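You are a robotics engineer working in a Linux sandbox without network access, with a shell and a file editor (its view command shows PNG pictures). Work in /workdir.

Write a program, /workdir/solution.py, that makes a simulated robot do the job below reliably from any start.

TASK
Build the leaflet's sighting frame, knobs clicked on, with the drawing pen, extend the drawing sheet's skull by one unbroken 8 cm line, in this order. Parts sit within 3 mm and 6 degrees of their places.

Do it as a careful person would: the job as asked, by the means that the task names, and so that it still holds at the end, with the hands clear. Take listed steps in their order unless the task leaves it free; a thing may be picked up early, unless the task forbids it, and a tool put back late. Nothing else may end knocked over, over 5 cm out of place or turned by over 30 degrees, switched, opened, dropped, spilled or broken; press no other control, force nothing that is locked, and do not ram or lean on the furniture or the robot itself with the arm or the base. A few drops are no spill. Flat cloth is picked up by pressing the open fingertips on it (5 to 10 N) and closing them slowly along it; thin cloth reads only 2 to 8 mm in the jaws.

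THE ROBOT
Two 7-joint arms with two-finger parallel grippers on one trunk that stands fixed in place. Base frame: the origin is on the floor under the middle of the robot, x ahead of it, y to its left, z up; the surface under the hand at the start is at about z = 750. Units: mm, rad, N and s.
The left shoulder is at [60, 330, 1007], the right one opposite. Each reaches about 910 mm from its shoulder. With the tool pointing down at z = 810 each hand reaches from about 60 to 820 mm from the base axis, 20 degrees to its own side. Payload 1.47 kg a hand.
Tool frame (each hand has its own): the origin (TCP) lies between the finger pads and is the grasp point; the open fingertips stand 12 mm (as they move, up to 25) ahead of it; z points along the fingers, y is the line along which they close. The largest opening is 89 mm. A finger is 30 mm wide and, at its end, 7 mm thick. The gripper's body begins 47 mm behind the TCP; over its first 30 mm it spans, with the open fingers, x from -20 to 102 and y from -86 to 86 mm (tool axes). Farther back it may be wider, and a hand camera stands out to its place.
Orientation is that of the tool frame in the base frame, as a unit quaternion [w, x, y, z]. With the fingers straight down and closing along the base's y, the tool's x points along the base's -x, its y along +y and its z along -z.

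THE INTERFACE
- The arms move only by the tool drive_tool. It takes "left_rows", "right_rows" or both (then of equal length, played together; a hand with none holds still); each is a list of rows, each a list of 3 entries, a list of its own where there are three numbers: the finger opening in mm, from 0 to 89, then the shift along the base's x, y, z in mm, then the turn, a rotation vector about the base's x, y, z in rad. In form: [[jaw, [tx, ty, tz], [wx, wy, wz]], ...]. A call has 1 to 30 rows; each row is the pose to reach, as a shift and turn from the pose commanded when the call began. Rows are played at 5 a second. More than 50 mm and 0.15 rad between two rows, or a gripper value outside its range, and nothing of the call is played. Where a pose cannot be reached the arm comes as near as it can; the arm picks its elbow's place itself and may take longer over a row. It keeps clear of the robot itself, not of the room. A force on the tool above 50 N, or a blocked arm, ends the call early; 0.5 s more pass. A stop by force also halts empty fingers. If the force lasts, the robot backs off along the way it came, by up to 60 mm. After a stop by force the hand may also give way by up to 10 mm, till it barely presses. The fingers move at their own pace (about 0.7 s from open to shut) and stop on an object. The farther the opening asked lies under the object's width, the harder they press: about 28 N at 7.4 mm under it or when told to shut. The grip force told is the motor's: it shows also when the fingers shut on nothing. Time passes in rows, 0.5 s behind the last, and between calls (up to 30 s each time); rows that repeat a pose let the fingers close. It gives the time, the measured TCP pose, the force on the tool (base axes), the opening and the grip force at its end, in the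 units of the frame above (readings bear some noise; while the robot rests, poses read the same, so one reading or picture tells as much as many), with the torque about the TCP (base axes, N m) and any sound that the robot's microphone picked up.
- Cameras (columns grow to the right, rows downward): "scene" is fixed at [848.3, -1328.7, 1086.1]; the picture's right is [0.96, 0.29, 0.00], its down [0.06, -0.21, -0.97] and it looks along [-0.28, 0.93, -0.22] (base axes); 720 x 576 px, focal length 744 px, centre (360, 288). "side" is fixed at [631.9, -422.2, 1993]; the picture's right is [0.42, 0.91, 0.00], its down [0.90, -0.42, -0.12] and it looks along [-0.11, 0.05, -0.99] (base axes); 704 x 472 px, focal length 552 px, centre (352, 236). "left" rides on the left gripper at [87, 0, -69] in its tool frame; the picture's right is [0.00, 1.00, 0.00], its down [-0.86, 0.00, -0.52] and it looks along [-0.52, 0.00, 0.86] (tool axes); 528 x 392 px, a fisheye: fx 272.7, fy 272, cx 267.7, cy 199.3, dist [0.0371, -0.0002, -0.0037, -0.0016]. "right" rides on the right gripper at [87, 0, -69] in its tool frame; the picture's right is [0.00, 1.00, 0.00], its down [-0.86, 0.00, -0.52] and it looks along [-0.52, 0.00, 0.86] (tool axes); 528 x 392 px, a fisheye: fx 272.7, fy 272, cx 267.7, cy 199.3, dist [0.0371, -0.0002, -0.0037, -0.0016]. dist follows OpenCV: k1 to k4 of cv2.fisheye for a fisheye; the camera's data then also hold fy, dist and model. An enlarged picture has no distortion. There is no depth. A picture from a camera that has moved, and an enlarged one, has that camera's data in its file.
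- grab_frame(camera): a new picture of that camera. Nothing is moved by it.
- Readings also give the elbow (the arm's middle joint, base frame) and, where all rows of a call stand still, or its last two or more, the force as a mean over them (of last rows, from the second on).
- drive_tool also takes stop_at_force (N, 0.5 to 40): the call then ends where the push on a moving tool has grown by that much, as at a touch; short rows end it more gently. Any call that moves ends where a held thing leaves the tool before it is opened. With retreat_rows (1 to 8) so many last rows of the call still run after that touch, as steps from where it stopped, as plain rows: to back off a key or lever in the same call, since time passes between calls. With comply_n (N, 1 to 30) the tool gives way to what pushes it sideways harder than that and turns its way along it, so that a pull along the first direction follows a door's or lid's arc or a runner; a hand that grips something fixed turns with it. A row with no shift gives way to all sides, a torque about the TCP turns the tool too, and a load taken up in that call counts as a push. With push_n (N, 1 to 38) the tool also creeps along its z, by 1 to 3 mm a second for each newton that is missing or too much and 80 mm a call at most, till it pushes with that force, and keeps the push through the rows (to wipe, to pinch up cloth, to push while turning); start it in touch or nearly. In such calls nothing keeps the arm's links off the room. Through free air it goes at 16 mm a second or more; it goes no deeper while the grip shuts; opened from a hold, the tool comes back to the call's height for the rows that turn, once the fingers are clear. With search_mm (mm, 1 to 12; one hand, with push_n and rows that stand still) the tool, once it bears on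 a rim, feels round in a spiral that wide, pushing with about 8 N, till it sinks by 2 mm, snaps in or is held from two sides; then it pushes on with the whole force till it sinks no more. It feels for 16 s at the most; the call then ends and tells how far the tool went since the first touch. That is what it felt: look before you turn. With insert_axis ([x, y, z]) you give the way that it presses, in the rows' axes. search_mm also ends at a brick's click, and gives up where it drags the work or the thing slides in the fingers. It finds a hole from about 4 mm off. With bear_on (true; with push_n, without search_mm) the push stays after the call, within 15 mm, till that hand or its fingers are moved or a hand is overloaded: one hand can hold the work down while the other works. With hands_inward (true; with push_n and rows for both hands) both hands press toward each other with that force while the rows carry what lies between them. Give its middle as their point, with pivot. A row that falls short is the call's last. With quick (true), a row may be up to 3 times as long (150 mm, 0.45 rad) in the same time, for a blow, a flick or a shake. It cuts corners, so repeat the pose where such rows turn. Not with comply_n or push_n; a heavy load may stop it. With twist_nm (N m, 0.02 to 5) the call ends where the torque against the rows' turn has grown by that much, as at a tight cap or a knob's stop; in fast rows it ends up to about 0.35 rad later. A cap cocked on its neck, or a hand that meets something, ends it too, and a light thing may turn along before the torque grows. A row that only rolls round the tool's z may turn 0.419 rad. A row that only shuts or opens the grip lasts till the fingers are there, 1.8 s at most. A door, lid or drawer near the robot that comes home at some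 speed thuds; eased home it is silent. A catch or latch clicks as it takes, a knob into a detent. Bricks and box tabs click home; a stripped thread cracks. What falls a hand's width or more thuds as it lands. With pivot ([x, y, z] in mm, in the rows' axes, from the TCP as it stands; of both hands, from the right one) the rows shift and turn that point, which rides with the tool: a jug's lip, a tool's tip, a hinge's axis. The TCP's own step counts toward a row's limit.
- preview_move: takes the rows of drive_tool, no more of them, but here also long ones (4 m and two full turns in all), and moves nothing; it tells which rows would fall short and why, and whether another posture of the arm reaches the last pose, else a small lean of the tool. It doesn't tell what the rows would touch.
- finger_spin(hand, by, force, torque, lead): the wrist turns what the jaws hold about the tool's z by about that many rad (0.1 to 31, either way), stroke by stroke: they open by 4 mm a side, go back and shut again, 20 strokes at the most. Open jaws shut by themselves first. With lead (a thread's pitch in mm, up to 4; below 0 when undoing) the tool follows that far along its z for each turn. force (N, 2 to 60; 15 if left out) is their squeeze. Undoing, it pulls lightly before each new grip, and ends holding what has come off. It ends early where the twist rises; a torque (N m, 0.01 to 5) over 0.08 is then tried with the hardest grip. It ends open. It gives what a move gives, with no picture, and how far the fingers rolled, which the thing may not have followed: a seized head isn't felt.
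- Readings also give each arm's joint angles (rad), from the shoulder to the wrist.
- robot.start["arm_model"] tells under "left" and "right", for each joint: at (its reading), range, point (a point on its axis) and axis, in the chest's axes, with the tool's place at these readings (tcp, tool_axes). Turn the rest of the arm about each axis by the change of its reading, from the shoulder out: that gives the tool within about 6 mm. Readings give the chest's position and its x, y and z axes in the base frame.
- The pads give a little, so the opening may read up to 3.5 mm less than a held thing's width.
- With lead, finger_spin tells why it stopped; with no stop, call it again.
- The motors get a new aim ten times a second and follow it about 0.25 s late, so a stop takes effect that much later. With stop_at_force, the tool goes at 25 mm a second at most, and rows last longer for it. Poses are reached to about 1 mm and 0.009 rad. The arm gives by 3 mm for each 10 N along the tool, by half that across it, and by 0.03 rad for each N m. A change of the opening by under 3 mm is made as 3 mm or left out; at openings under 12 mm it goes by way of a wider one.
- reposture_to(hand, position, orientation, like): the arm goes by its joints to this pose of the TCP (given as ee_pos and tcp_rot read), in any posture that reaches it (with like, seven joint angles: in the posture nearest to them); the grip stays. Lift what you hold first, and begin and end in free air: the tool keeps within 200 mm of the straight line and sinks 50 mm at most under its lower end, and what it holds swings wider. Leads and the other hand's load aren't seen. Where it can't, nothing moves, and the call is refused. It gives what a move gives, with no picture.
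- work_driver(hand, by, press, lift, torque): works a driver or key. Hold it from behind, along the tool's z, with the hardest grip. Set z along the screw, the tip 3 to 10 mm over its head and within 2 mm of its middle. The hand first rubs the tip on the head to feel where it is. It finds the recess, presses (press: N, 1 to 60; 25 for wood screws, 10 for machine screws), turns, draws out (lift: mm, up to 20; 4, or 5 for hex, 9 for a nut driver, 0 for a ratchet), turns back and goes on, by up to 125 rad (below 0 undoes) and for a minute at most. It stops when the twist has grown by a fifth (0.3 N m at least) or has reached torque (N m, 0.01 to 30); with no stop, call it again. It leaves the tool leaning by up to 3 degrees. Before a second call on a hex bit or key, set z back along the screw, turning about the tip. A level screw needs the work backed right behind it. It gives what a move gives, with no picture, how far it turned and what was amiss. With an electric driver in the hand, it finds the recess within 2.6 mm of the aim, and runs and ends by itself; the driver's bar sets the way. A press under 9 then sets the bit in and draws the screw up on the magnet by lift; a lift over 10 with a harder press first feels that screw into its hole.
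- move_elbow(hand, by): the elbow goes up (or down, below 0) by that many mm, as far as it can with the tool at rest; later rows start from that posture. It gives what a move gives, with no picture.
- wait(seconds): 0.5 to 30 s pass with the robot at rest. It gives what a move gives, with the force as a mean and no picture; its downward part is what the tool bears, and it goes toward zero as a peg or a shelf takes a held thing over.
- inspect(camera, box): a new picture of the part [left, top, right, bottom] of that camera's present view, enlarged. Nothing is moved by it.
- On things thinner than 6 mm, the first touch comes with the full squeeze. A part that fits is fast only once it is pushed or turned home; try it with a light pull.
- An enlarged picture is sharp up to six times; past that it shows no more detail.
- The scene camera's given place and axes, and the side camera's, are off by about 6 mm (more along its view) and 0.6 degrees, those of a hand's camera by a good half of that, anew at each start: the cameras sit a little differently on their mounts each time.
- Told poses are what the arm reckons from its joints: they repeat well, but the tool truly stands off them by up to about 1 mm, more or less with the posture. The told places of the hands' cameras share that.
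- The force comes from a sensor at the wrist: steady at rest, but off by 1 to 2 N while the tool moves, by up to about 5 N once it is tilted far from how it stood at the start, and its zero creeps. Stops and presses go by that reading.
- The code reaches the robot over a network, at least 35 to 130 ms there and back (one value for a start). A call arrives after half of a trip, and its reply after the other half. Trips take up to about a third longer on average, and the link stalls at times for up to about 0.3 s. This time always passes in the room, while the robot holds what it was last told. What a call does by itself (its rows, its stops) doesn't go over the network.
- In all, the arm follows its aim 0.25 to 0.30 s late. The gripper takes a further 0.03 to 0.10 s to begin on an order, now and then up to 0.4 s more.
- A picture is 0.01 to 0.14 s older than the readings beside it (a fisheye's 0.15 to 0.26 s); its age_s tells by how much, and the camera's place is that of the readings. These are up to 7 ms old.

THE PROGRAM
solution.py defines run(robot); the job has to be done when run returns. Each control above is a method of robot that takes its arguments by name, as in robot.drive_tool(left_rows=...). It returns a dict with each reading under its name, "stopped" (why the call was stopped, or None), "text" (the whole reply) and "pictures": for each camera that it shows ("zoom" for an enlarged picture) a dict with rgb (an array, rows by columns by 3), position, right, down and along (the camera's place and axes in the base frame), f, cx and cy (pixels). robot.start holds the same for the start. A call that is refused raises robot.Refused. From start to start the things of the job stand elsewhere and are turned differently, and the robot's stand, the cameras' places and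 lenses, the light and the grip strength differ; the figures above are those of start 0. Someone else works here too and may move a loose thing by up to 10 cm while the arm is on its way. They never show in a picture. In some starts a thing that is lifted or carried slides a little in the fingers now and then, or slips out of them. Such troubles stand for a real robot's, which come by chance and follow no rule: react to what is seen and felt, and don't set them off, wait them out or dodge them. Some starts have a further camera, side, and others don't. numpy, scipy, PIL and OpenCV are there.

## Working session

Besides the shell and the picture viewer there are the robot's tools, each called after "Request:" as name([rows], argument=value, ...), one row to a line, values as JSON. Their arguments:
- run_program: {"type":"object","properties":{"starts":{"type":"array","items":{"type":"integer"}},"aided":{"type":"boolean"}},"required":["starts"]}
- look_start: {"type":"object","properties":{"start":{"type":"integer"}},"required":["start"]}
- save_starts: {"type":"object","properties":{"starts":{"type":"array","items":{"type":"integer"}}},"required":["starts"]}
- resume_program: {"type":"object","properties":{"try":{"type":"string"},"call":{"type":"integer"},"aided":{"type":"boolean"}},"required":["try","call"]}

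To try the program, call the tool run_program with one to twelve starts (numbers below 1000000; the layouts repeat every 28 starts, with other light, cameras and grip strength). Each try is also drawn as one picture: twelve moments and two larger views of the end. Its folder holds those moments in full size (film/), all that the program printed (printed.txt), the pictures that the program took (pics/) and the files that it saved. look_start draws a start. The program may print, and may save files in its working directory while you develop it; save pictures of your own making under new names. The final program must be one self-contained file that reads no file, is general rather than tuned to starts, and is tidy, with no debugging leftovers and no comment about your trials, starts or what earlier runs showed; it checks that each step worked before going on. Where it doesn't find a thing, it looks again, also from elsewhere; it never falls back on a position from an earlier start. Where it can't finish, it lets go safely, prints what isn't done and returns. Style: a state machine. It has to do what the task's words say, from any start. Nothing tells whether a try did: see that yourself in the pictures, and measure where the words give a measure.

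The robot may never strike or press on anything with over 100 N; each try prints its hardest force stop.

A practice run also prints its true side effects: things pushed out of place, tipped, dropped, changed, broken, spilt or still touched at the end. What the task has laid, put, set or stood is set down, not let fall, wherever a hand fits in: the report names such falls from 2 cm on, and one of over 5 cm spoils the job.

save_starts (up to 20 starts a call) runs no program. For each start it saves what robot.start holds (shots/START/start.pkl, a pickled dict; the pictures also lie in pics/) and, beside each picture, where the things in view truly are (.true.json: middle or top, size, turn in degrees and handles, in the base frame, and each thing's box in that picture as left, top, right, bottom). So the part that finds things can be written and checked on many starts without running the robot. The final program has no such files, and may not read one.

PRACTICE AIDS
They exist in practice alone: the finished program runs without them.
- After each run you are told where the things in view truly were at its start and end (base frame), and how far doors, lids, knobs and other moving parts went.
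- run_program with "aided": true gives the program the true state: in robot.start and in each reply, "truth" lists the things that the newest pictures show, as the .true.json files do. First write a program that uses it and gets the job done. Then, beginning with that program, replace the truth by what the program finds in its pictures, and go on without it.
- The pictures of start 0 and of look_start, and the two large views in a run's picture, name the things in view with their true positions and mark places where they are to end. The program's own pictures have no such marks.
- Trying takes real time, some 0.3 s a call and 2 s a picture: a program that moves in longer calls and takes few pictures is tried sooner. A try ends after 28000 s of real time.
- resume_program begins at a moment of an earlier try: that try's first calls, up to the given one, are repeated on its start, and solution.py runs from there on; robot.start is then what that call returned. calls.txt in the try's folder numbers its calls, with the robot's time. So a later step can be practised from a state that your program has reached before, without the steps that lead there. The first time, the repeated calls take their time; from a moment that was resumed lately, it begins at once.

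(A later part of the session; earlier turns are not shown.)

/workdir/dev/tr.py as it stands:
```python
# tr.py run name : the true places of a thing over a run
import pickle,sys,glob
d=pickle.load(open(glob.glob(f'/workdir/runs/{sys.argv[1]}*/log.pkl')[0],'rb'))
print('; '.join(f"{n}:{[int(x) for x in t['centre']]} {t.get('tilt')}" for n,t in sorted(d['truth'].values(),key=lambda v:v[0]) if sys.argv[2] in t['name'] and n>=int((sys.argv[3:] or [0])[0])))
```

```bash
cd /workdir && dev/pq 055_start133 40 420 | cut -c1-220 | head -120
```

```text
 == align post @44
 fit#21 post s=0.78/0.5 d=[0.1 -0.1 -1.1] r=[0 -7 0] at=[347.6 -167.2 795.1]
 fit#22 base s=0.77/0.4 d=[-0.4 0.1 0.0] r=[0 -0 3] at=[355.1 -259.1 750.0]
 == insert post @48
 49 t77 drive r n5 j0 [0.0 0.0 -23.0] {sf: 5} -> [347.7 -166.2 878.8] F[-0.2 0.1 1.0] w18.1 g28 STOP 5 (right) FORCE 
 == release post @49
 == check post @51
 fit#23 post s=0.79/0.9 d=[-0.2 0.2 0.7] r=[-7 -4 -1] at=[347.7 -166.5 754.7]
 == true_up post @53
 == choose post @53
 way seat right cost 0.1 lean 0.00 from [452 38 754] tilt 0 to [441 -296 754] 0s
 == approach post @53
 fit#24 post s=0.82/0.9 d=[1.2 1.0 0.2] r=[-1 -3 -2] at=[453.4 36.9 754.2]
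 == grasp post @57
 60 t90 drive r n4 j32 [0.0 -0.0 -40.0] {sf: 4} -> [452.9 37.3 879.0] F[-0.1 0.7 0.3] w32.6 g0 
 == lift post @61
 == use post @62
 == carry post @62
 64 t95 drive r n5 j0 [28.6 -174.5 9.6] -> [479.8 -85.8 956.9] F[0.0 0.3 0.2] w0.0 g23 STOP 4 (right) the held thing left the tool 
 !! TROUBLE the post slipped out of the fingers
 == recover post @64
 == survey post @67
 == resume post @81
 == choose post @81
 == search post @81
 guess#37 r150 ev=0.78 s=0.78 v=1.0 tone=0.95 at=[431.5 -76.6 777.7] tilt=91 true [432.0, -75.0, 777.0] tilt 90
 guess#38 r150 ev=0.61 s=0.61 v=1.0 tone=0.92 at=[433.5 -54.8 778.9] tilt=88 true [432.0, -75.0, 777.0] tilt 90
 guess#39 r150 ev=0.37 s=0.37 v=1.0 tone=0.91 at=[441.0 -59.3 818.9] tilt=50 true [432.0, -75.0, 777.0] tilt 90
 guess#40 r12 ev=0.70 s=0.70 v=1.0 tone=0.92 at=[432.0 -76.8 779.2] tilt=91 true [432.0, -75.0, 777.0] tilt 90
 == take_stock post @98
 == choose post @98
 way seat right cost 2.5 lean 0.01 from [439 5 779] tilt 91 to [441 -296 754] 0s
 == approach post @98
 fit#41 post s=0.83/0.8 d=[-0.1 0.6 -0.0] r=[-5 -5 2] at=[438.5 5.5 778.7]
 == grasp post @101
 104 t205 drive r n4 j26 [-0.2 -0.2 -40.0] {sf: 4} -> [428.0 -123.6 793.2] F[0.2 0.4 0.2] w25.9 g0 
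 == lift post @105
 == use post @106
 == carry post @106
 112 t218 drive r n4 j0 [0.0 0.0 -35.0] {sf: 5} -> [454.3 -286.0 923.7] F[2.1 1.2 -0.5] w18.1 g28 
 == align post @112
 fit#42 post s=0.82/0.6 d=[0.4 0.1 -0.4] r=[-0 -12 1] at=[439.7 -296.8 794.0]
 fit#43 base s=0.75/0.2 d=[-0.2 -1.5 0.2] r=[-0 0 -11] at=[353.8 -259.8 750.2]
 == insert post @115
 116 t220 drive r n5 j0 [0.0 0.0 -23.0] {sf: 5} -> [452.4 -288.4 903.1] F[1.5 1.2 0.2] w18.1 g28 STOP 2 (right) FORCE 
 117 t229 drive r n2 j0 [0.0 0.0 0.0] {'push_n': 8, 'search_mm': 3, 'insert_axis': [0, 0, -1]} -> [456.3 -286.9 885.2] F[2.0 1.1 0.9] w18.1 g28 STOP 2 (right) i
 119 t231 drive r n2 j0 [0.0 0.0 -5.3] {sf: 5} -> [452.9 -288.1 885.2] F[2.1 1.5 0.1] w18.1 g28 STOP 2 (right) FORCE 
 == release post @119
 == check post @121
 fit#44 post s=0.75/0.5 d=[1.3 1.3 0.6] r=[-2 2 16] at=[440.2 -296.7 754.6]
 == true_up post @123
 == choose post @123
 way seat right cost 3.5 lean 0.27 from [295 158 768] tilt 0 to [393 -232 782] 0s
 == approach bottom rail @123
 fit#45 bottom rail s=0.80/1.0 d=[0.4 1.2 0.2] r=[-5 -4 -3] at=[296.0 157.9 768.2]
 == grasp bottom rail @130
 133 t250 drive r n4 j28 [-1.8 10.5 -38.6] {sf: 4} -> [289.4 199.6 804.0] F[0.1 0.5 0.0] w27.8 g0 
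 == lift bottom rail @134
 == use bottom rail @135
 == carry bottom rail @135
 141 t264 drive r n4 j0 [0.0 0.0 -35.0] {sf: 5} -> [369.0 -197.9 976.4] F[0.3 0.4 -0.6] w14.1 g28 
 == align bottom rail @141
 fit#46 bottom rail s=0.69/0.5 d=[-0.6 -0.2 2.2] r=[0 1 1] at=[392.7 -232.3 938.0]
 fit#47 base s=0.65/0.3 d=[0.4 1.3 -0.0] r=[-0 -0 9] at=[355.1 -259.5 750.0]
 == insert bottom rail @145
 146 t272 drive r n28 j0 [0.0 0.0 -138.0] {sf: 5} -> [369.9 -197.5 820.2] F[0.4 0.3 -0.7] w14.1 g28 
 == release bottom rail @146
 == check bottom rail @148
 fit#48 bottom rail s=0.91/0.4 d=[-0.9 0.6 0.7] r=[1 1 -1] at=[393.2 -231.0 772.7]
 fit#49 post s=0.79/0.7 d=[-0.2 0.7 0.3] r=[-1 0 -2] at=[347.5 -165.9 754.3]
 fit#50 post s=0.77/0.8 d=[1.6 -1.7 0.3] r=[4 4 -3] at=[348.7 -167.6 754.3]
 fit#51 post s=0.43/0.8 d=[1.1 -1.1 0.2] r=[0 -0 -0] at=[348.8 -167.5 754.2]
 fit#52 post s=0.65/0.1 d=[-0.2 0.2 0.0] r=[-1 2 -0] at=[440.2 -296.6 754.0]
 fit#53 post s=0.66/0.1 d=[-0.4 0.4 0.0] r=[-0 2 0] at=[440.0 -296.3 754.0]
 fit#54 post s=0.68/0.1 d=[-0.5 0.5 0.0] r=[-0 2 1] at=[439.9 -296.2 754.0]
 == true_up bottom rail @150
 == choose bottom rail @150
 way seat right cost 0.2 lean 0.00 from [429 176 754] tilt 0 to [394 -232 792] 0s
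 == approach grid pane @150
 fit#55 grid pane s=0.58/0.8 d=[0.6 0.6 -0.1] r=[29 -1 -2] at=[429.3 175.4 753.9]
 == grasp grid pane @154
 157 t288 drive r n4 j18 [0.0 0.0 -40.0] {sf: 4} -> [431.4 160.4 855.7] F[0.2 0.4 -0.1] w18.1 g0 
 == lift grid pane @158
 == use grid pane @159
 == carry grid pane @159
 == align grid pane @163
 fit#56 ? s=0.68/0.4 d=[0.6 0.2 0.3] r=[0 -7 -0] at=[394.2 -232.0 940.1]
 fit#57 base s=0.64/0.4 d=[0.2 0.2 -0.0] r=[0 -0 -2] at=[355.4 -259.6 750.0]
 == insert grid pane @167
 168 t304 drive r n27 j0 [0.0 0.0 -131.0] {sf: 5} -> [403.7 -244.1 902.4] F[-0.1 0.6 -0.7] w3.7 g26 STOP 27 (right) FORCE 
 169 t322 drive r n2 j0 [0.0 0.0 0.0] {'push_n': 8, 'search_mm': 3, 'insert_axis': [0, 0, -1]} -> [405.6 -242.6 898.2] F[-0.5 -3.1 8.6] w4.1 g26 {'the right too
 171 t324 drive r n2 j0 [0.0 0.0 -8.1] {sf: 5} -> [403.0 -243.7 898.3] F[-0.2 0.1 0.4] w3.7 g26 STOP 2 (right) FORCE 
 172 t341 drive r n2 j0 [0.0 0.0 0.0] {'push_n': 8, 'search_mm': 3, 'insert_axis': [0, 0, -1]} -> [404.3 -246.4 897.9] F[0.6 1.7 4.9] w4.1 g26 {'the right tool 
 174 t343 drive r n2 j0 [0.0 0.0 -7.8] {sf: 5} -> [402.7 -245.8 898.1] F[1.0 1.2 0.3] w3.7 g26 STOP 2 (right) FORCE 
 !! TROUBLE the grid pane stops 4 mm short of its seat
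 == recover grid pane @174
 == examine grid pane @175
 examined#58 s=0.69 v=1.6 tone=1.00 moved=[-0.8 -0.3 -3.8] swing=0.4 at=[382.4 -66.0 1065.6] tilt=1.0 2s true [382.0, -67.0, 1066.0] tilt 1
 fit#59 ? s=0.66/0.6 d=[-0.1 -0.5 -0.2] r=[0 -7 -1] at=[383.0 -67.4 1013.6]
 == survey grid pane @186
 == resume grid pane @194
 == go_on grid pane @194
 way on use seat right cost 0.2 lean 0.01 to [394 -232 792] 0s
 == use grid pane @194
 == carry grid pane @204
 == align grid pane @206
 fit#126 ? s=0.57/0.4 d=[0.6 0.1 0.0] r=[-0 -2 1] at=[392.0 -231.6 940.0]
 fit#127 base s=0.53/0.4 d=[-0.3 0.1 -0.0] r=[0 0 1] at=[355.3 -259.2 750.0]
 == insert grid pane @210
 211 t414 drive r n27 j0 [0.0 0.0 -131.0] {sf: 5} -> [403.9 -244.4 894.9] F[-0.3 0.0 0.9] w3.7 g26 
 212 t415 drive r n6 j0 [0.0 0.0 -6.0] {sf: 2} -> [403.9 -244.4 894.8] F[0.2 0.3 0.7] w3.7 g26 STOP 3 (right) FORCE 
 == release grid pane @212
 == check grid pane @214
 fit#128 ? s=0.18/1.0 d=[0.3 -2.2 -0.1] r=[17 5 -71] at=[394.4 -232.7 791.9]
 !! TROUBLE the grid pane is not in its place
 == recover grid pane @216
 == survey grid pane @218
 == resume grid pane @232
 == choose grid pane @232
 == search grid pane @232
```

```bash
cd /workdir && wc -l src/*.py && grep -n "    def " src/j_job.py
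```

```text
   105 src/a_geometry.py
   143 src/b_shapes.py
    52 src/b_solids.py
   236 src/c_fit.py
   248 src/d_parts.py
   158 src/e_search.py
   222 src/f_arm.py
   244 src/g_bench.py
   497 src/h_plan.py
   739 src/j_job.py
  2644 total
10:    def __init__(self, robot):
26:    def run(self):
36:    def after_setback(self, state):
43:    def report(self):
51:    def trusts(self, fit):
58:    def arm(self):
61:    def travel(self, arm, goal):
71:    def park(self, arm):
75:    def stand_back(self, arm):
85:    def take_turn(self, arm):
98:    def open_wide(self, arm):
102:        def room(opening):
110:    def view(self, points, goal):
120:    def calibrate(self):
130:    def survey(self):
147:    def find_large(self, thing, shot, y, reach, degrees):
157:    def find_again(self, thing, shots):
167:    def find_parts(self, left, right):
182:    def search(self):
189:        def merit(fit):
205:    def look_round(self, spot, again):
214:    def spot_part(self, points, distance, reach, slant, hints):
221:    def take_stock(self):
233:    def choose(self):
253:    def planner(self, T):
258:    def plan(self):
268:    def approach(self):
287:    def grasp(self):
299:    def take_hold(self, goal):
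310:    def lift(self):
315:    def use(self):
322:    def holds_still(self, close_up=None):
335:    def check_hold(self, close_up=None):
339:    def let_go(self, rise):
345:    def lay(self):
363:    def drag(self):
379:    def brace(self):
391:    def tip_up(self):
403:    def present(self):
415:    def take_over(self):
426:    def seat(self):
431:    def goal(self):
435:    def carry(self):
440:    def align(self):
459:    def insert(self):
474:    def release(self):
479:    def reach_for(self, part, grips, opening):
488:    def press(self):
508:    def check(self):
523:    def true_up(self):
545:    def read_sheet(self, centre, side):
552:    def read_sketch(self):
562:    def stroke(self):
565:    def pen_down(self):
572:    def poise(self):
582:    def draw(self):
601:    def pen_tip(self):
609:    def check_line(self):
627:    def recover(self):
645:    def examine(self):
659:    def look_from_the_side(self):
676:    def retreat(self, arm):
684:    def resume(self):
690:    def go_on(self):
702:    def set_down(self):
710:    def lower_load(self, anywhere=False):
722:    def give_up(self):
732:    def withdraw(self):
```

```bash
cd /workdir && cat src/j_job.py
```

```text
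# ---------------------------------------------------------------------------- the job

MAX_SETBACKS = 20       # for any one part, counting its detours
PRESS = 2.3             # how far under a top the pen or the fingertips are aimed, which gives about 3.5 N


class Job:
    """The state machine.  Each state is a method that returns the next state, or None at the end."""

    def __init__(self, robot):
        self.robot = robot
        self.arms = [Arm(robot, 'right'), Arm(robot, 'left')]       # the working arm comes first
        self.parked = False                                         # whether the other is out of the way
        self.bench = Bench()
        self.part = self.way = None
        self.setbacks = 0                                           # with this part
        self.misses = 0                                             # of these, since it was last taken
        self.witness = None                                         # the hand that sees how it lies in the jaws
        self.lean = np.zeros(3)                                     # how far its mate stands off its place
        self.leaning = []                                           # the posts that it has pushed outward
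        self.home = None                                            # where the pen lay
        self.lines = []                                             # where its line may go
        self.line = None                                            # and where it does, once it is begun
        self.drawn = False

    def run(self):
        state = self.calibrate
        while state:
            try:
                state = state()
            except Exception as trouble:        # however a step fails, the hands have to end up safe
                print(f'Setback: {trouble}')
                state = self.after_setback(state)
        self.report()

    def after_setback(self, state):
        self.setbacks += 1
        self.misses += 1
        if state in (self.give_up, self.withdraw):
            return self.withdraw if state == self.give_up else None
        return self.recover if self.setbacks <= MAX_SETBACKS else self.give_up

    def report(self):
        loose = [part.name for part in self.bench.parts if part.slot and not part.done]
        missing = [f'seating both {name}s' if loose.count(name) > 1 else f'seating a {name}'
                   for name in dict.fromkeys(loose)]
        missing += ['drawing the line'] * (not self.drawn)
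        missing += ['putting the pen back'] * (self.home is not None and not self.bench.pen.done)
        print(f'Not done: {", ".join(missing)}.' if missing else 'The frame is built and the line is drawn.')

    def trusts(self, fit):
        """Whether a fit is good enough.  After a miss all has been looked over anew, so a fainter one will do."""
        return fit.support > GOOD_FIT - 0.04 * min(self.misses, 3)

    # ------------------------------------------------------------------ getting about

    @property
    def arm(self):
        return self.arms[0]

    def travel(self, arm, goal):
        """Take a hand, and what it holds, to a pose by a free way; with a load, the last stretch by touch."""
        obstacles = [*self.bench.obstacles(), *self.arms[arm is self.arm].solids()]
        start, end = find_route(arm, goal, np.array(obstacles))
        first, second = (arm.model.forward(joints)[0] for joints in (start, end))
        last = (second - goal)[:3, 3]
        near = shifted(goal, unit(last) * min(norm(last), 35 if arm.part else 0))
        if arm.go(first) or arm.swing(start, end) or arm.go(near) or arm.go(goal, step=10, stop_at_force=5):
            raise Trouble(f'the {arm.side} arm was stopped on its way')

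    def park(self, arm):
        side = np.sign(arm.shoulder[1])
        self.travel(arm, hand_down((150, 700 * side, 1150), 0.4 * side))

    def stand_back(self, arm):
        """Take a hand to where it overlooks its side of the table; until the job is begun, elsewhere each time."""
        shift = 70 * circle(5)[self.setbacks % 5] * (self.part is None and self.setbacks > 0)
        goal = hand_down(shift + (400, 170 if arm.side == 'left' else -220, 1090), 0.0, 0.35)
        try:
            self.travel(arm, goal)
        except Blocked:
            self.retreat(arm)
            self.travel(arm, goal)

    def take_turn(self, arm):
        """Make `arm` the working one, with the other parked at its side."""
        if arm is not self.arm:
            self.arms.reverse()
            self.parked = False
        if not self.parked:
            try:
                self.park(self.arms[1])
            except Blocked:
                self.stand_back(arm)
                self.park(self.arms[1])
            self.parked = True

    def open_wide(self, arm):
        """Open the jaws, out of the camera's way, as far as there is room beside and above them."""
        obstacles = self.bench.obstacles()

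        def room(opening):
            return gaps([raised(arm.aim, dz) @ hand_solids(opening) for dz in range(0, 151, 15)], obstacles)

        needed = np.minimum(room(arm.jaw), 3)
        free = [opening for opening in np.arange(WIDE_OPEN, arm.jaw + 3, -10) if np.all(room(opening) >= needed)]
        if free:
            arm.set_jaw(free[0])

    def view(self, points, goal):
        """An enlarged picture, of some points and at least 125 mm across, from a tool pose; None if there is none."""
        try:
            self.travel(self.arm, goal)
        except Blocked:
            return None
        return self.arm.zoom(points, max(10, (125 - np.ptp(points, axis=0).max()) / 2))

    # ------------------------------------------------------------------ finding things

    def calibrate(self):
        """Find how the cameras sit on the hands."""
        for arm in self.arms:
            arm.go(at_height(arm.aim, max(arm.aim[2, 3], 1090)))
            if self.setbacks:
                self.stand_back(arm)
            if not arm.calibrate():
                raise Trouble(f'the {arm.side} camera does not show its fingers')
        return self.survey

    def survey(self):
        """Look over the table with both hands and find the board, the base and the leaflet."""
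        bench, shots = self.bench, {}
        self.parked = False
        for arm in self.arms:
            self.stand_back(arm)
            shots[arm.side] = arm.look()
        if self.part is None:
            self.find_large(bench.board, shots['left'], 100, 300, range(-180, 0, 2))
            self.find_large(bench.base, shots['right'], -150, 330, range(0, 360, 3))
            self.find_large(bench.leaflet, shots['right'], -600, 220, range(-110, -70, 2))
            self.find_parts(shots['left'], shots['right'])
        else:
            for thing in (bench.board, bench.base, bench.leaflet):
                self.find_again(thing, list(shots.values()))
        return self.resume

    def find_large(self, thing, shot, y, reach, degrees):
        """Find one of the large things in an overview, unless an earlier one has shown it."""
        if thing.pose is None:
            search = OutlineSearch(shot, thing, np.array([400, y, TABLE_Z]), reach, 3)
            guesses = [T for _, T in search.best(STANDING, np.radians(degrees), 4)]
            found = best_fit([shot], thing.shape, guesses, ON_A_TOP, self.bench.screens())
            if not self.trusts(found):
                raise Trouble(f'the {thing.name} was not found')
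            thing.pose = levelled(found.pose, TABLE_Z)

    def find_again(self, thing, shots):
        """Follow a large thing if the overviews show it, with the parts on it, clearly better in another place."""
        bench, screens, old = self.bench, self.arm.screens(), thing.pose
        if self.misses < 2 and bench.backing(thing, old, shots, screens) > SURE_FIT:
            return
        yaws, others = yaw_of(old) + np.radians(range(-45, 46, 3)), screens + bench.screens(thing, *bench.riders(thing))
        places = [levelled(best_fit(shots, thing.shape, [T], ON_A_TOP, others).pose, TABLE_Z)
                  for shot in shots for _, T in OutlineSearch(shot, thing, old[:3, 3], 130, 3).best(STANDING, yaws, 5)]
        bench.move(thing, max([old, *places], key=lambda T: bench.backing(thing, T, shots, screens) + 0.1 * (T is old)))

    def find_parts(self, left, right):
        """Take the parts to be in their places on the board; the small ones may stand beside it."""
        bench, board = self.bench, self.bench.board
        parts = [part for part in bench.parts if part.slot]
        board.pose = max(turned_poses(board.pose, 2), key=lambda T: sum(
            best_fit([left], part.shape, [T @ pose(part.slot)], IN_A_SLOT).support for part in parts[:3]))
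        for part in parts:
            part.pose = board.pose @ pose(part.slot)
            if part.tint is None or any(search_colour(shot, part.tint, 1.8 * part.height, apply(part.pose, part.middle),
                                                      10 + part.height) for shot in (left, right)):
                continue
            spots = search_colour(right, part.tint, 1.8 * part.height, [400, -150, TABLE_Z] + part.middle, 330)
            spots = [spot for spot in spots if not bench.covers(board, spot)]
            part.pose = flat(*spots[0][:2], TABLE_Z) if spots else None

    def search(self):
        """Look for a part whose place is not known: twice where it was last seen, then twice all over the table."""
        part = self.part
        near = np.array([600, -50, TABLE_Z]) if part.last_seen is None else np.r_[part.last_seen[:2], TABLE_Z]
        spots = [np.array([x, y, TABLE_Z]) for x in (370, 650) for y in range(-420, 621, 260)]
        spots.sort(key=lambda spot: norm(spot - near))

        def merit(fit):
            """Far finds are less likely; a knob's rounded edges never show as clearly as those of other parts."""
            return fit.evidence + 0.08 * part.is_knob - max(0, norm(fit.pose[:3, 3] - near) - 250) / 3000

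        found = Fit(pose(near))
        rounds = ([near], False, 0.5), ([near], True, 0.5), (spots, False, 0.5), (spots, True, 0.42)
        for places, again, needed in rounds:
            for spot in places:
                if merit(found) < needed:
                    found = max([found, *self.look_round(spot, again)], key=merit)
        if merit(found) < 0.35:
            print(f'The {part.name} cannot be found.')
            return self.give_up
        part.pose = settled(part, found.pose, self.bench)
        return self.take_stock

    def look_round(self, spot, again):
        """Close fits of what may be the part round a spot; looking `again` is aslant, and follows fainter leads."""
        part, slant, count = self.part, again * 0.3 * circle(3)[self.setbacks % 3], 6 if again else 3
        self.take_turn(min(self.arms, key=lambda arm: norm(spot - arm.shoulder) - 200 * (arm is self.arm)))
        self.open_wide(self.arm)
        wide = self.spot_part(square(spot, SEARCH_REACH), 340, SEARCH_REACH, slant, self.bench.known_places(part))
        leads = [fit for fit in wide[:count] if fit.evidence > max(0.4 - count / 50, wide[0].evidence - count / 30)]
        return [fit for lead in leads for fit in self.spot_part(corners(part, lead.pose), 200, 12, slant, [lead.pose])]

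    def spot_part(self, points, distance, reach, slant, hints):
        """Look at some points from two sides; the poses, within `reach` of their middle, that the part may have."""
        distance = max(distance, 1.4 * np.ptp(points[:, :2], axis=0).max() * (reach < SEARCH_REACH))
        shots = [self.view(points, goal) for goal in two_outlooks(self.arm, points, distance, self.bench, slant)]
        spot = np.r_[points.mean(0)[:2], TABLE_Z]
        return guess_poses(shots, self.part, spot, reach, self.bench, hints) if shots and all(shots) else []

    def take_stock(self):
        """A part that was lost may turn out to be in its seat."""
        part, bench = self.part, self.bench
        if part.is_knob and norm(apply(part.pose, part.middle) - apply(bench.seat(part), 13 * UP)) < 4:
            part.pose = bench.seat(part)
            return self.press
        if part.slot and is_near(part, bench.seat(part), 2.5):
            part.pose, part.done = bench.seat(part), True
        return self.choose

    # ------------------------------------------------------------------ taking a part

    def choose(self):
        """Pick the next part, and the arm and grip that suit both its place and where it goes."""
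        part = next((part for part in self.bench.parts if not part.done), None)
        if part is not self.part:
            self.part, self.setbacks, self.misses = part, 0, 0
        if part is None:
            return self.withdraw
        if self.setbacks > MAX_SETBACKS:
            return self.give_up
        if part.pose is None:
            return self.search
        way = self.plan()
        if way is None:
            raise Trouble(f'there is no way to take the {part.name}')
        self.way, part.pose = way, way.starts[0]
        if way.purpose == 'tip up':
            return self.brace
        self.take_turn(way.arm)
        return self.approach

    def planner(self, T):
        if self.part is not self.bench.pen:
            return Planner(self.bench, self.part, T, self.arms)
        return PenPlanner(self.bench, T, self.arms, T if self.home is None else self.home, self.lines, self.drawn)

    def plan(self):
        """A way for the part.  One that is hemmed in, or was missed again and again, is dragged clear first."""
        bench, part = self.bench, self.part
        way = self.planner(part.pose).way()
        if way is None and not part.rests and not stands(part.pose):
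            way = plan_tipping(bench, part, part.pose, self.arms)
        if self.setbacks and not self.arms[1].part and (way is None or self.misses % 4 == 3):
            return plan_drag(bench, part, self.arms) or way
        return way

    def approach(self):
        """Hover over the part and see exactly where it is."""
        arm, part, T = self.arm, self.part, self.part.pose
        hover = over(T @ self.way.grip)
        aside = hover[:3, 1] * np.sign(hover[:3, 1] @ (arm.shoulder - hover[:3, 3]))
        self.travel(arm, shifted(hover, part.peek * aside * (abs(aside[2]) < 0.2)))
        self.open_wide(arm)
        views, others = [(arm.zoom(corners(part)), part.shape)], self.bench.screens(part)
        if lean_of(T) > 0.02:
            found = fit_shape(views, T, LYING, pivot(part, T), others)
            part.pose = found.pose
        else:
            found = fit_shape(views, T, STANDING_FREE if part.tint else IN_A_SLOT, others=others)
            foot = apply(found.pose, 0 * UP if part.peek else part.middle)
            part.pose = flat(*foot[:2], T[2, 3], yaw_of(found.pose))
        if not self.trusts(found):
            raise Trouble(f'the {part.name} is not where it was')
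        return self.drag if self.way.purpose == 'drag' else self.grasp
< truncated lines 286-424 >
...----------------------------------------------------------- seating a part

    def seat(self):
        """The held part's pose in its seat, turned as its way has it."""
        seat = self.bench.seat(self.part)
        return min(turned_poses(seat, self.part.turns), key=lambda T: norm(turn_between(T, self.way.end)))

    def goal(self):
        """Where the tool has to be for the held part to sit in its seat."""
        return shifted(self.seat(), self.lean) @ inverse(self.arm.held)

    def carry(self):
        self.lean = np.zeros(3)
        self.travel(self.arm, raised(self.goal(), self.part.entry + HOVER))
        return self.align

    def align(self):
        """See how the part lies in the jaws and where its seat is, and line them up."""
        arm, part, bench, base = self.arm, self.part, self.bench, self.bench.base
        eye = (arm.tool @ arm.mount)[:3, 3]
        mate = min(part.mates, key=lambda mate: norm(mate.pose[:3, 3] - eye), default=None)
        mouth = apply(mate.pose, mate.top) if mate else apply(self.seat(), UP * part.entry)
        close = arm.zoom([mouth, mouth + HOVER * UP], 18)
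        self.check_hold(close)
        views = [(shot, base.shape) for shot in (arm.zoom(corners(base), 5), close)]
        found = fit_shape(views, base.pose, AS_IT_WAS, others=[*bench.screens(base), *arm.screens()])
        if self.trusts(found):
            bench.move(base, levelled(found.pose, TABLE_Z))
        elif mate is None or bench.fit_seated(mate, close, arm.screens()).support < GOOD_FIT:
            raise Trouble('the base is not where it was')
        if len(part.mates) == 1:
            self.lean = bench.lean(mate, close, arm.screens())
        arm.move(raised(self.goal(), part.entry + 2), 10)
        return self.insert

    def insert(self):
        """Lower the part until it touches; where it lands on a rim, feel round for the opening."""
        arm, part, goal = self.arm, self.part, self.goal()
        for feel in (True, True, False):
            touched = arm.move(raised(goal, part.fall or -3), 5, stop_at_force=5)
            if not (touched or part.fall or arm.move(raised(goal, -9), 1, stop_at_force=2)):
                raise Trouble(f'the {part.name} meets no seat')
            short = (arm.tool - goal)[2, 3] - part.fall
            if short < (7.5 if part.is_knob else 3.5):
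                return self.release
            if feel:
                arm.follow([arm.aim] * 2, push_n=8, search_mm=3, insert_axis=[0, 0, -1])
                arm.move(at_height(goal, arm.tool[2, 3] + 1))
        raise Trouble(f'the {part.name} stops {short:.0f} mm short of its seat')

    def release(self):
        self.let_go(lift_off(self.part))
        self.part.pose = shifted(self.seat(), self.lean)
        return self.press if self.part.is_knob else self.check

    def reach_for(self, part, grips, opening):
        """The tool's pose for one of the grips on a seated part, or None.  The other arm takes over if it has to."""
        ways = [Way(turned_poses(part.pose, part.turns), grip, opening, 0, 0) for grip in grips]
        for arm in self.arms:
            for way in reachable(ways, [arm], self.bench.obstacles(part)):
                self.take_turn(arm)
                return way.starts[0] @ way.grip
        return None

    def press(self):
        """Push a knob home with the closed fingertips, taking out the arm's sideways give."""
        touch = self.reach_for(self.part, [hand_down((0, 0, self.part.height + fingertip(0)))], 0)
        if touch is None:
            raise Trouble('the knob is out of reach')
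        arm = self.arm
        arm.set_jaw(0)
        self.travel(arm, raised(touch, 12))
        arm.sounds = ''
        arm.move(raised(touch, -4), 4, stop_at_force=3)
        for _ in range(16):
            if 'snap' in arm.sounds or arm.force[2] > 42:
                break
            arm.move(shifted(arm.aim, [*(touch - arm.tool)[:2, 3], -np.clip(0.3 * (48 - arm.force[2]), 1, 3)]))
        home = 'snap' in arm.sounds or arm.force[2] > 42 and abs(arm.tool - touch)[2, 3] < 2
        arm.move(raised(touch, 40), 4)
        if not home:
            raise Trouble('the knob did not click')
        return self.check

    def check(self):
        """See that the part is where it belongs."""
        arm, part, bench = self.arm, self.part, self.bench
        self.open_wide(arm)
        shot = arm.zoom(corners(part))
        found = fit_shape([(shot, part.edge_on or part.shape)], part.pose, JUST_PLACED, pivot(part, part.pose),
                          bench.screens(part))
        placed, part.pose = part.pose, found.pose
        if found.support < GOOD_FIT or not is_near(part, placed, 15 if part is bench.pen else 3):
            raise Trouble(f'the {part.name} is not in its place')
        part.pose, part.done = placed, True
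        self.leaning = [post for post in part.mates
                        if part.in_grooves and norm(bench.lean(post, shot, tilts=(0.0, 0.02, 0.04))) > 1.8]
        return self.true_up

    def true_up(self):
        """Each post that the part has pushed outward is drawn upright by its pin, where a hand fits in."""
        if not self.leaning:
            return self.choose
        post = self.leaning.pop()
        goal = self.reach_for(post, grips_at(post.height + 12, (np.pi / 2,)), 28)
        if goal is None:
            return self.true_up
        arm = self.arm
        arm.set_jaw(28)
        self.travel(arm, raised(goal, 25))
        if arm.move(goal, 8, stop_at_force=4):
            raise Trouble('the fingers met the top of a post')
        arm.set_jaw(0)
        if arm.opening < 4:
            raise Trouble('the fingers missed the pin of a post')
        arm.set_jaw(28)
        arm.move(raised(goal, RISE))
        return self.true_up

    # ------------------------------------------------------------------ drawing

    def read_sheet(self, centre, side):
        """A top view of the sheet round a point, taken past one side of the held pen; None if there is none."""
        centre, reach = np.r_[centre[:2], SHEET_Z], 130
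        goal = outlook(self.arm, centre, 270, self.bench.obstacles(), bearing=(0.15, 0.4 * side, 0))
        shot = goal is not None and self.view(square(centre, reach), goal)
        return InkView(shot, centre, reach, self.arm.screens()) if shot else None

    def read_sketch(self):
        """Find the sketch round the pen's place, and the lines that could extend it.  Of two views, the clearer."""
        for offset in [0 * UP, *140 * circle(6)]:
            views = [self.read_sheet(self.home[:3, 3] + offset, side) for side in (1, -1)]
            for view in sorted(filter(None, views), key=lambda view: -len(view.sketch)):
                self.lines = plan_lines(view.sketch, view) if view.shows_all() else []
                if self.lines:
                    return self.poise if self.stroke() else self.go_on
        raise Trouble('the sketch was not found')

    def stroke(self):
        return plan_stroke(present_hold(self.arm), self.lines, self.bench.obstacles())

    def pen_down(self):
        """The line that suits the hold, and the tool's pose with the pen standing at its start."""
        way = self.stroke()
        if way is None:
            raise Trouble('the pen cannot be brought to the sketch')
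        return way.path, way.end @ way.grip

    def poise(self):
        """Hold the pen upright over the sketch, where the other hand sees exactly how it lies in the jaws."""
        arm, goal = self.arm, self.pen_down()[1]
        high = within_reach(arm, raised(goal, 200))
        self.travel(arm, raised(goal, 30) if high is None else arm.model.forward(high)[0])
        if not self.look_from_the_side() and not self.witness:
            raise Trouble('the pen cannot be seen from the side')
        self.take_turn(arm)
        return self.draw

    def draw(self):
        """Stand the pen on the sketch and draw the line in one stroke."""
        arm = self.arm
        (start, end), goal = self.pen_down()
        self.travel(arm, raised(goal, 25))
        arm.rest()
        unloaded = arm.force[2]
        arm.move(raised(goal, -8), 1, stop_at_force=2)
        goal = at_height(goal, arm.tool[2, 3] - PRESS)
        arm.move(goal)
        arm.rest()
        if arm.force[2] - unloaded < 1.5:
            raise Trouble('the pen does not bear on the paper')
        self.line, self.lines, heading = (start, end), [(start, end)], unit(end - start)
        arm.move(shifted(goal, end - start), 1)
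        arm.go(shifted(arm.aim, np.clip((end - self.pen_tip()) @ heading, 0, 16) * heading), step=1)
        arm.move(raised(arm.aim, 30), 6)
        return self.check_line

    def pen_tip(self):
        """Where the tip is, as far as the holding hand can tell: the paper's drag prises the pen sideways."""
        arm, pen = self.arm, self.part
        T = arm.tool @ arm.held
        grip = shifted(arm.tool, apply(T, pen.holds[0]) - arm.tool[:3, 3])
        found = fit_shape([(arm.zoom(corners(pen, T), 15), pen.shape)], T, PRISED, grip)
        return (found.pose if found.support > GOOD_FIT else T)[:3, 3]

    def check_line(self):
        """See that the ink runs all the way; else the line is taken up where it stops."""
        start, end = self.line
        heading = unit(end - start)
        views = (self.read_sheet((start + end) / 2 + offset, side)
                 for offset in [0 * UP, *50 * circle(4)] for side in (1, -1))
        stops = (view.follow(start, end) for view in views if view)
        stop = next((stop for stop in stops if stop is not None), None)
        if stop is None:
            print('The line is drawn, but it cannot be seen whole.')
        elif (end - stop) @ heading > 6:
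            self.lines = [(stop - heading, stop + (end - stop) @ heading * heading)]
            raise Trouble('the line stops short')
        self.drawn = True
        return self.go_on

    # ------------------------------------------------------------------ setbacks and endings

    def recover(self):
        """Get clear, and forget where the part was unless it is still held."""
        part = self.part
        if part is None:
            return self.calibrate
        if self.arms[1].part:
            self.retreat(self.arm)
            self.arms.reverse()
            self.bench.helper.pose = None
            self.way = replace(self.way, purpose='present', end=part.pose, width=self.arm.opening)
        arm = self.arm
        if arm.part and arm.opening < 1.5:
            part.pose, arm.part = arm.tool @ arm.held, None
        if part.pose is not None:
            part.last_seen, part.pose, part.done = apply(part.pose, part.middle), None, False
        self.retreat(arm)
        return self.examine if arm.part else self.survey

    def examine(self):
        """Hold the part up and see anew how it lies in the jaws.

        The holding hand sees it end on, and may take a faint view for a slide: from the second miss on, only the
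        other hand is believed.  To that hand a knob is hidden by the pads.
        """
        arm = self.arm
        self.take_turn(arm)
        self.travel(arm, hand_down((400, 0.2 * arm.shoulder[1], 1120)))
        self.witness = self.arms[1] if not self.part.is_knob and self.look_from_the_side() else None
        if self.part is not self.bench.pen and self.holds_still() and self.misses < 2:
            self.witness = arm
        return self.survey

    def look_from_the_side(self):
        """Whether the other hand, looking along the jaws' closing line, sees the held part; if so, it is noted."""
        (arm, other), part = self.arms, self.part
        centre, closing = arm.tool[:3, 3] - (15 + part.size / 2) * UP, arm.tool[:3, 1]
        closing *= np.sign(closing @ (other.shoulder - centre))
        obstacles = np.array([*self.bench.obstacles(), *arm.solids()])
        goal = outlook(other, centre, 190 + part.size, obstacles, 3 * closing)
        if goal is None:
            return False
        self.parked = False
        self.travel(other, goal)
        side, own = (hand.zoom(centre, 20 + 1.3 * part.size) for hand in (other, arm))
        found = fit_held(side, own, part, arm.tool @ arm.held)
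        if found.support > SURE_FIT:
            arm.held = inverse(arm.tool) @ found.pose
        return found.support > SURE_FIT

    def retreat(self, arm):
        """Take a hand straight up, letting go of all but the part that it carries."""
        if not arm.part:
            arm.set_jaw(min(WIDE_OPEN, arm.opening + TIGHT_PLAY))
        arm.move(raised(arm.aim, np.clip(1000 - arm.aim[2, 3], 60, 150)), 10)
        if not arm.part:
            self.open_wide(arm)

    def resume(self):
        """Go on after a survey.  A hold that neither hand can make out is given up for a new one."""
        if not self.arm.part:
            return self.choose
        return self.go_on if self.witness or not self.part.rests else self.set_down

    def go_on(self):
        """Plan anew from how the part lies in the jaws.  A hold that fails again and again is not kept."""
        arm, part = self.arm, self.part
        hold, planner = present_hold(arm), self.planner(arm.tool @ arm.held)
        can_set_down = part.rests and over_bare_table(arm, self.bench) is not None
        keep = self.misses < 3 and abs(arm.opening - self.way.width) < 4
        way = planner.way_from(hold, keep) or (None if can_set_down or keep else planner.way_from(hold, True))
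        if way is None and not can_set_down:
            raise Trouble(f'there is no way on with the {part.name} as it is held')
        self.way = way or self.way
        return self.use if way else self.set_down

    def set_down(self):
        """Put the part on the bare table, to take it anew."""
        if not self.lower_load():
            raise Trouble(f'there is no place to set the {self.part.name} down')
        self.part.last_seen, self.part.pose = self.arm.tool[:3, 3], None
        self.setbacks += 1
        return self.search

    def lower_load(self, anywhere=False):
        """Lower the held part until it touches and let go; False if the bare table is out of reach."""
        arm = self.arm
        self.take_turn(arm)
        goal = arm.aim if anywhere else over_bare_table(arm, self.bench)
        if goal is None:
            return False
        self.travel(arm, goal)
        arm.move(at_height(goal, TABLE_Z), 10, stop_at_force=3)
        self.let_go(RISE)
        return True

    def give_up(self):
        """Set down what is held: on the bare table, or else right below."""
        if self.arms[1].part:
            self.arms.reverse()
            self.bench.helper.pose = self.part.pose = None
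            self.parked = False
        if self.arm.part and not self.lower_load():
            self.lower_load(anywhere=True)
        return self.withdraw

    def withdraw(self):
        for arm in self.arms[:1 if self.parked else 2]:
            self.park(arm)
        return None


def run(robot):
    Job(robot).run()
```

```bash
cd /workdir && dev/pq 055_start133 232 440 | cut -c1-200 | head -90; python dev/tr.py 055_start133 pane | head -40
```

```text
 == resume grid pane @232
 == choose grid pane @232
 == search grid pane @232
 guess#195 r150 ev=0.69 s=0.69 v=0.9 tone=0.89 at=[436.7 -195.3 790.6] tilt=88 true [437.0, -195.0, 790.0] tilt 92
 guess#196 r150 ev=0.55 s=0.55 v=0.9 tone=0.89 at=[423.3 -173.0 790.8] tilt=88 true [437.0, -195.0, 790.0] tilt 92
 guess#197 r150 ev=0.42 s=0.42 v=1.0 tone=0.88 at=[450.2 -217.6 790.8] tilt=90 true [437.0, -195.0, 790.0] tilt 92
 guess#198 r12 ev=0.78 s=0.78 v=0.8 tone=0.84 at=[437.0 -196.1 790.2] tilt=88 true [437.0, -195.0, 790.0] tilt 92
 == take_stock grid pane @261
 == choose grid pane @261
 way drag left cost 32.1 lean 0.00 from [481 -169 788] tilt 88 to [520 -153 788] 1s
 == approach grid pane @270
 fit#199 grid pane s=0.71/0.8 d=[-0.0 0.8 -0.0] r=[-1 6 2] at=[481.4 -168.4 788.1]
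 == drag grid pane @283
 286 t584 drive l n8 j0 [0.0 0.0 -16.0] {sf: 2} -> [399.5 -234.1 818.3] F[0.8 -0.2 0.3] w0.0 g22 STOP 8 (left) FORCE 
 288 t588 drive l n15 j0 [38.8 16.1 0.0] {sf: 12} -> [438.5 -216.7 816.0] F[0.8 -0.4 -0.4] w0.0 g19 
 == search grid pane @290
 guess#200 r150 ev=0.70 s=0.70 v=1.0 tone=0.93 at=[463.8 -178.9 788.3] tilt=87 true [464.0, -178.0, 788.0] tilt 92
 guess#201 r150 ev=0.57 s=0.57 v=1.0 tone=0.91 at=[448.7 -157.8 788.8] tilt=87 true [464.0, -178.0, 788.0] tilt 92
 guess#202 r150 ev=0.54 s=0.54 v=1.0 tone=0.89 at=[479.0 -200.1 787.5] tilt=92 true [464.0, -178.0, 788.0] tilt 92
 guess#203 r12 ev=0.71 s=0.71 v=1.0 tone=0.81 at=[464.1 -178.6 787.8] tilt=92 true [464.0, -178.0, 788.0] tilt 92
 == take_stock grid pane @301
 == choose grid pane @301
 way tip up right cost 6.4 lean 1.59 from [506 -148 786] tilt 88 to [492 -125 841] 1s
 == brace grid pane @301
 308 t658 drive l n10 j0 [0.0 0.0 -20.0] {sf: 2} -> [414.7 -98.4 811.1] F[0.1 -0.4 0.4] w0.0 g20 STOP 7 (left) FORCE 
 == tip_up grid pane @309
 posture differs [-0.50 -0.05 0.28 1.92 -0.02 1.28 0.15] [-0.21 -0.04 0.00 1.92 -0.03 1.28 0.16]
 posture differs [-0.30 0.04 0.44 1.96 -0.05 1.18 -0.46] [0.13 0.03 0.00 1.96 -0.04 1.18 -0.47]
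 318 t677 drive r n9 j58 [0.0 0.0 -18.0] {sf: 8} -> [532.6 -273.6 803.7] F[0.0 0.1 1.1] w57.7 g0 
 320 t684 drive r n5 j58 [-1.1 0.2 -18.5] {sf: 8} -> [481.6 -196.3 895.9] F[1.1 1.4 -1.3] w57.7 g0 
 == examine grid pane @322
 examined#204 s=0.65 v=1.3 tone=1.00 moved=[-2.6 0.1 0.1] swing=-0.2 at=[397.3 -65.7 1046.2] tilt=89.5 3s true [397.0, -66.0, 1047.0] tilt 90
 fit#205 ? s=0.46/1.0 d=[0.1 -0.0 -0.9] r=[0 -2 -0] at=[449.4 -65.6 1046.7]
 == survey grid pane @347
 == resume grid pane @356
 == go_on grid pane @356
 way on use present right cost 0.0 lean 1.57 to [400 0 960] 0s
 == use grid pane @356
 == present grid pane @366
 371 t780 drive r n4 j0 [0.0 0.0 -35.0] {sf: 5} -> [451.8 -52.0 1009.5] F[2.1 2.6 -2.4] w3.7 g26 
 == choose grid pane @372
 way seat left cost 0.4 lean 0.24 from [400 0 960] tilt 0 to [394 -231 792] 0s
 == approach grid pane @372
 fit#272 grid pane s=0.64/0.9 d=[-1.2 0.9 -0.1] r=[2 2 2] at=[400.0 -1.2 960.3]
 == grasp grid pane @383
 386 t803 drive l n4 j18 [7.0 -7.0 -38.8] {sf: 4} -> [389.3 9.9 1062.1] F[0.3 -0.8 -0.5] w17.8 g0 
 == take_over grid pane @387
 == lift grid pane @389
 == use grid pane @390
 == carry grid pane @401
 == align grid pane @402
 fit#273 ? s=0.64/0.4 d=[-0.5 -0.1 0.3] r=[0 1 -0] at=[394.3 -231.6 939.8]
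 fit#274 base s=0.59/0.4 d=[0.3 -0.8 0.0] r=[-0 -0 1] at=[354.8 -260.0 750.0]
 == insert grid pane @406
 407 t838 drive l n27 j0 [0.0 0.0 -131.0] {sf: 5} -> [384.9 -220.3 891.7] F[0.6 -1.2 0.1] w3.7 g26 
 408 t839 drive l n6 j0 [0.0 0.0 -6.0] {sf: 2} -> [384.9 -220.4 891.6] F[0.8 -1.0 0.4] w3.7 g26 STOP 3 (left) FORCE 
 == release grid pane @408
 == check grid pane @410
 fit#275 ? s=0.26/1.0 d=[0.5 0.7 1.7] r=[4 9 -71] at=[393.9 -231.2 793.7]
 !! TROUBLE the grid pane is not in its place
 == recover grid pane @412
 == survey grid pane @414
 == resume grid pane @428
 == choose grid pane @428
 == search grid pane @428
 guess#342 r150 ev=0.71 s=0.71 v=0.9 tone=0.88 at=[436.6 -195.3 789.9] tilt=88 true [437.0, -195.0, 790.0] tilt 92
 guess#343 r150 ev=0.57 s=0.57 v=0.9 tone=0.87 at=[423.1 -173.0 790.4] tilt=88 true [437.0, -195.0, 790.0] tilt 92
 guess#344 r150 ev=0.40 s=0.40 v=0.9 tone=0.87 at=[428.0 -230.9 788.2] tilt=89 true [437.0, -195.0, 790.0] tilt 92
 guess#345 r12 ev=0.72 s=0.72 v=0.9 tone=0.81 at=[436.9 -195.9 789.4] tilt=88 true [437.0, -195.0, 790.0] tilt 92
157:[428, 176, 806] 2; 158:[429, 176, 806] 0; 159:[429, 176, 836] 0; 160:[429, 175, 916] 0; 161:[462, -59, 988] 0; 162:[393, -232, 991] 0; 168:[394, -232, 847] 2; 169:[395, -230, 844] 1; 170:[394, -230, 844] 0; 171:[393, -230, 844] 0; 172:[395, -232, 844] 1; 173:[394, -232, 844] 0; 174:[393, -232, 844] 0; 175:[391, -232, 946] 1; 176:[391, -232, 1006] 1; 177:[382, -66, 1065] 1; 186:[382, -67, 1066] 1; 187:[365, -221, 1044] 20; 204:[365, -221, 1045] 20; 205:[379, -225, 1015] 10; 209:[393, -231, 992] 1; 210:[392, -231, 972] 1; 212:[393, -231, 841] 1; 213:[393, -227, 834] 9; 312:[464, -178, 788] 92; 318:[465, -178, 788] 92; 319:[455, -159, 840] 92; 320:[458, -163, 833] 92; 321:[453, -155, 843] 92; 331:[482, -193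, 893] 92; 332:[482, -193, 913] 92; 333:[451, -145, 947] 75; 334:[452, -145, 947] 75; 336:[424, -104, 992] 77; 347:[397, -66, 1047] 90; 366:[372, -220, 1023] 70; 367:[372, -220, 1042] 70; 368:[347, -73, 1048] 35; 369:[401, -1, 1112] 0; 370:[400, -1, 1048] 0; 372:[401, -1, 1013] 0; 386:[401, -1, 1012] 0; 389:[400, -1, 1012] 0; 390:[400, -2, 1043] 0; 401:[400, -1, 1042] 0; 402:[394, -232, 992] 0; 405:[394, -231, 992] 0; 406:[394, -232, 972] 0; 408:[394, -233, 842] 0; 409:[394, -230, 834] 8; 487:[437, -195, 790] 92; 488:[437, -195, 791] 90; 517:[452, -183, 781] 97; 593:[453, -183, 781] 93; 594:[453, -182, 781] 93; 629:[458, -179, 779] 93; 763:[459, -179, 779] 93; 819:[460, -179, 779] 93; 852:[473, -176, 768] 88; 925:[473, -177, 761] 99; 975:[462, -186, 762] 100; 1000:[475, -183, 760] 99; 1001:[476, -183, 763] 94; 1252:[501, -189, 752] 90; 1254:[502, -189, 752] 90; 1255:[539, -204, 752] 90; 1300:[538, -205, 752] 90; 1368:[538, -204, 752] 90; 1369:[537, -204, 752] 90; 1386:[536, -201, 752] 90
```

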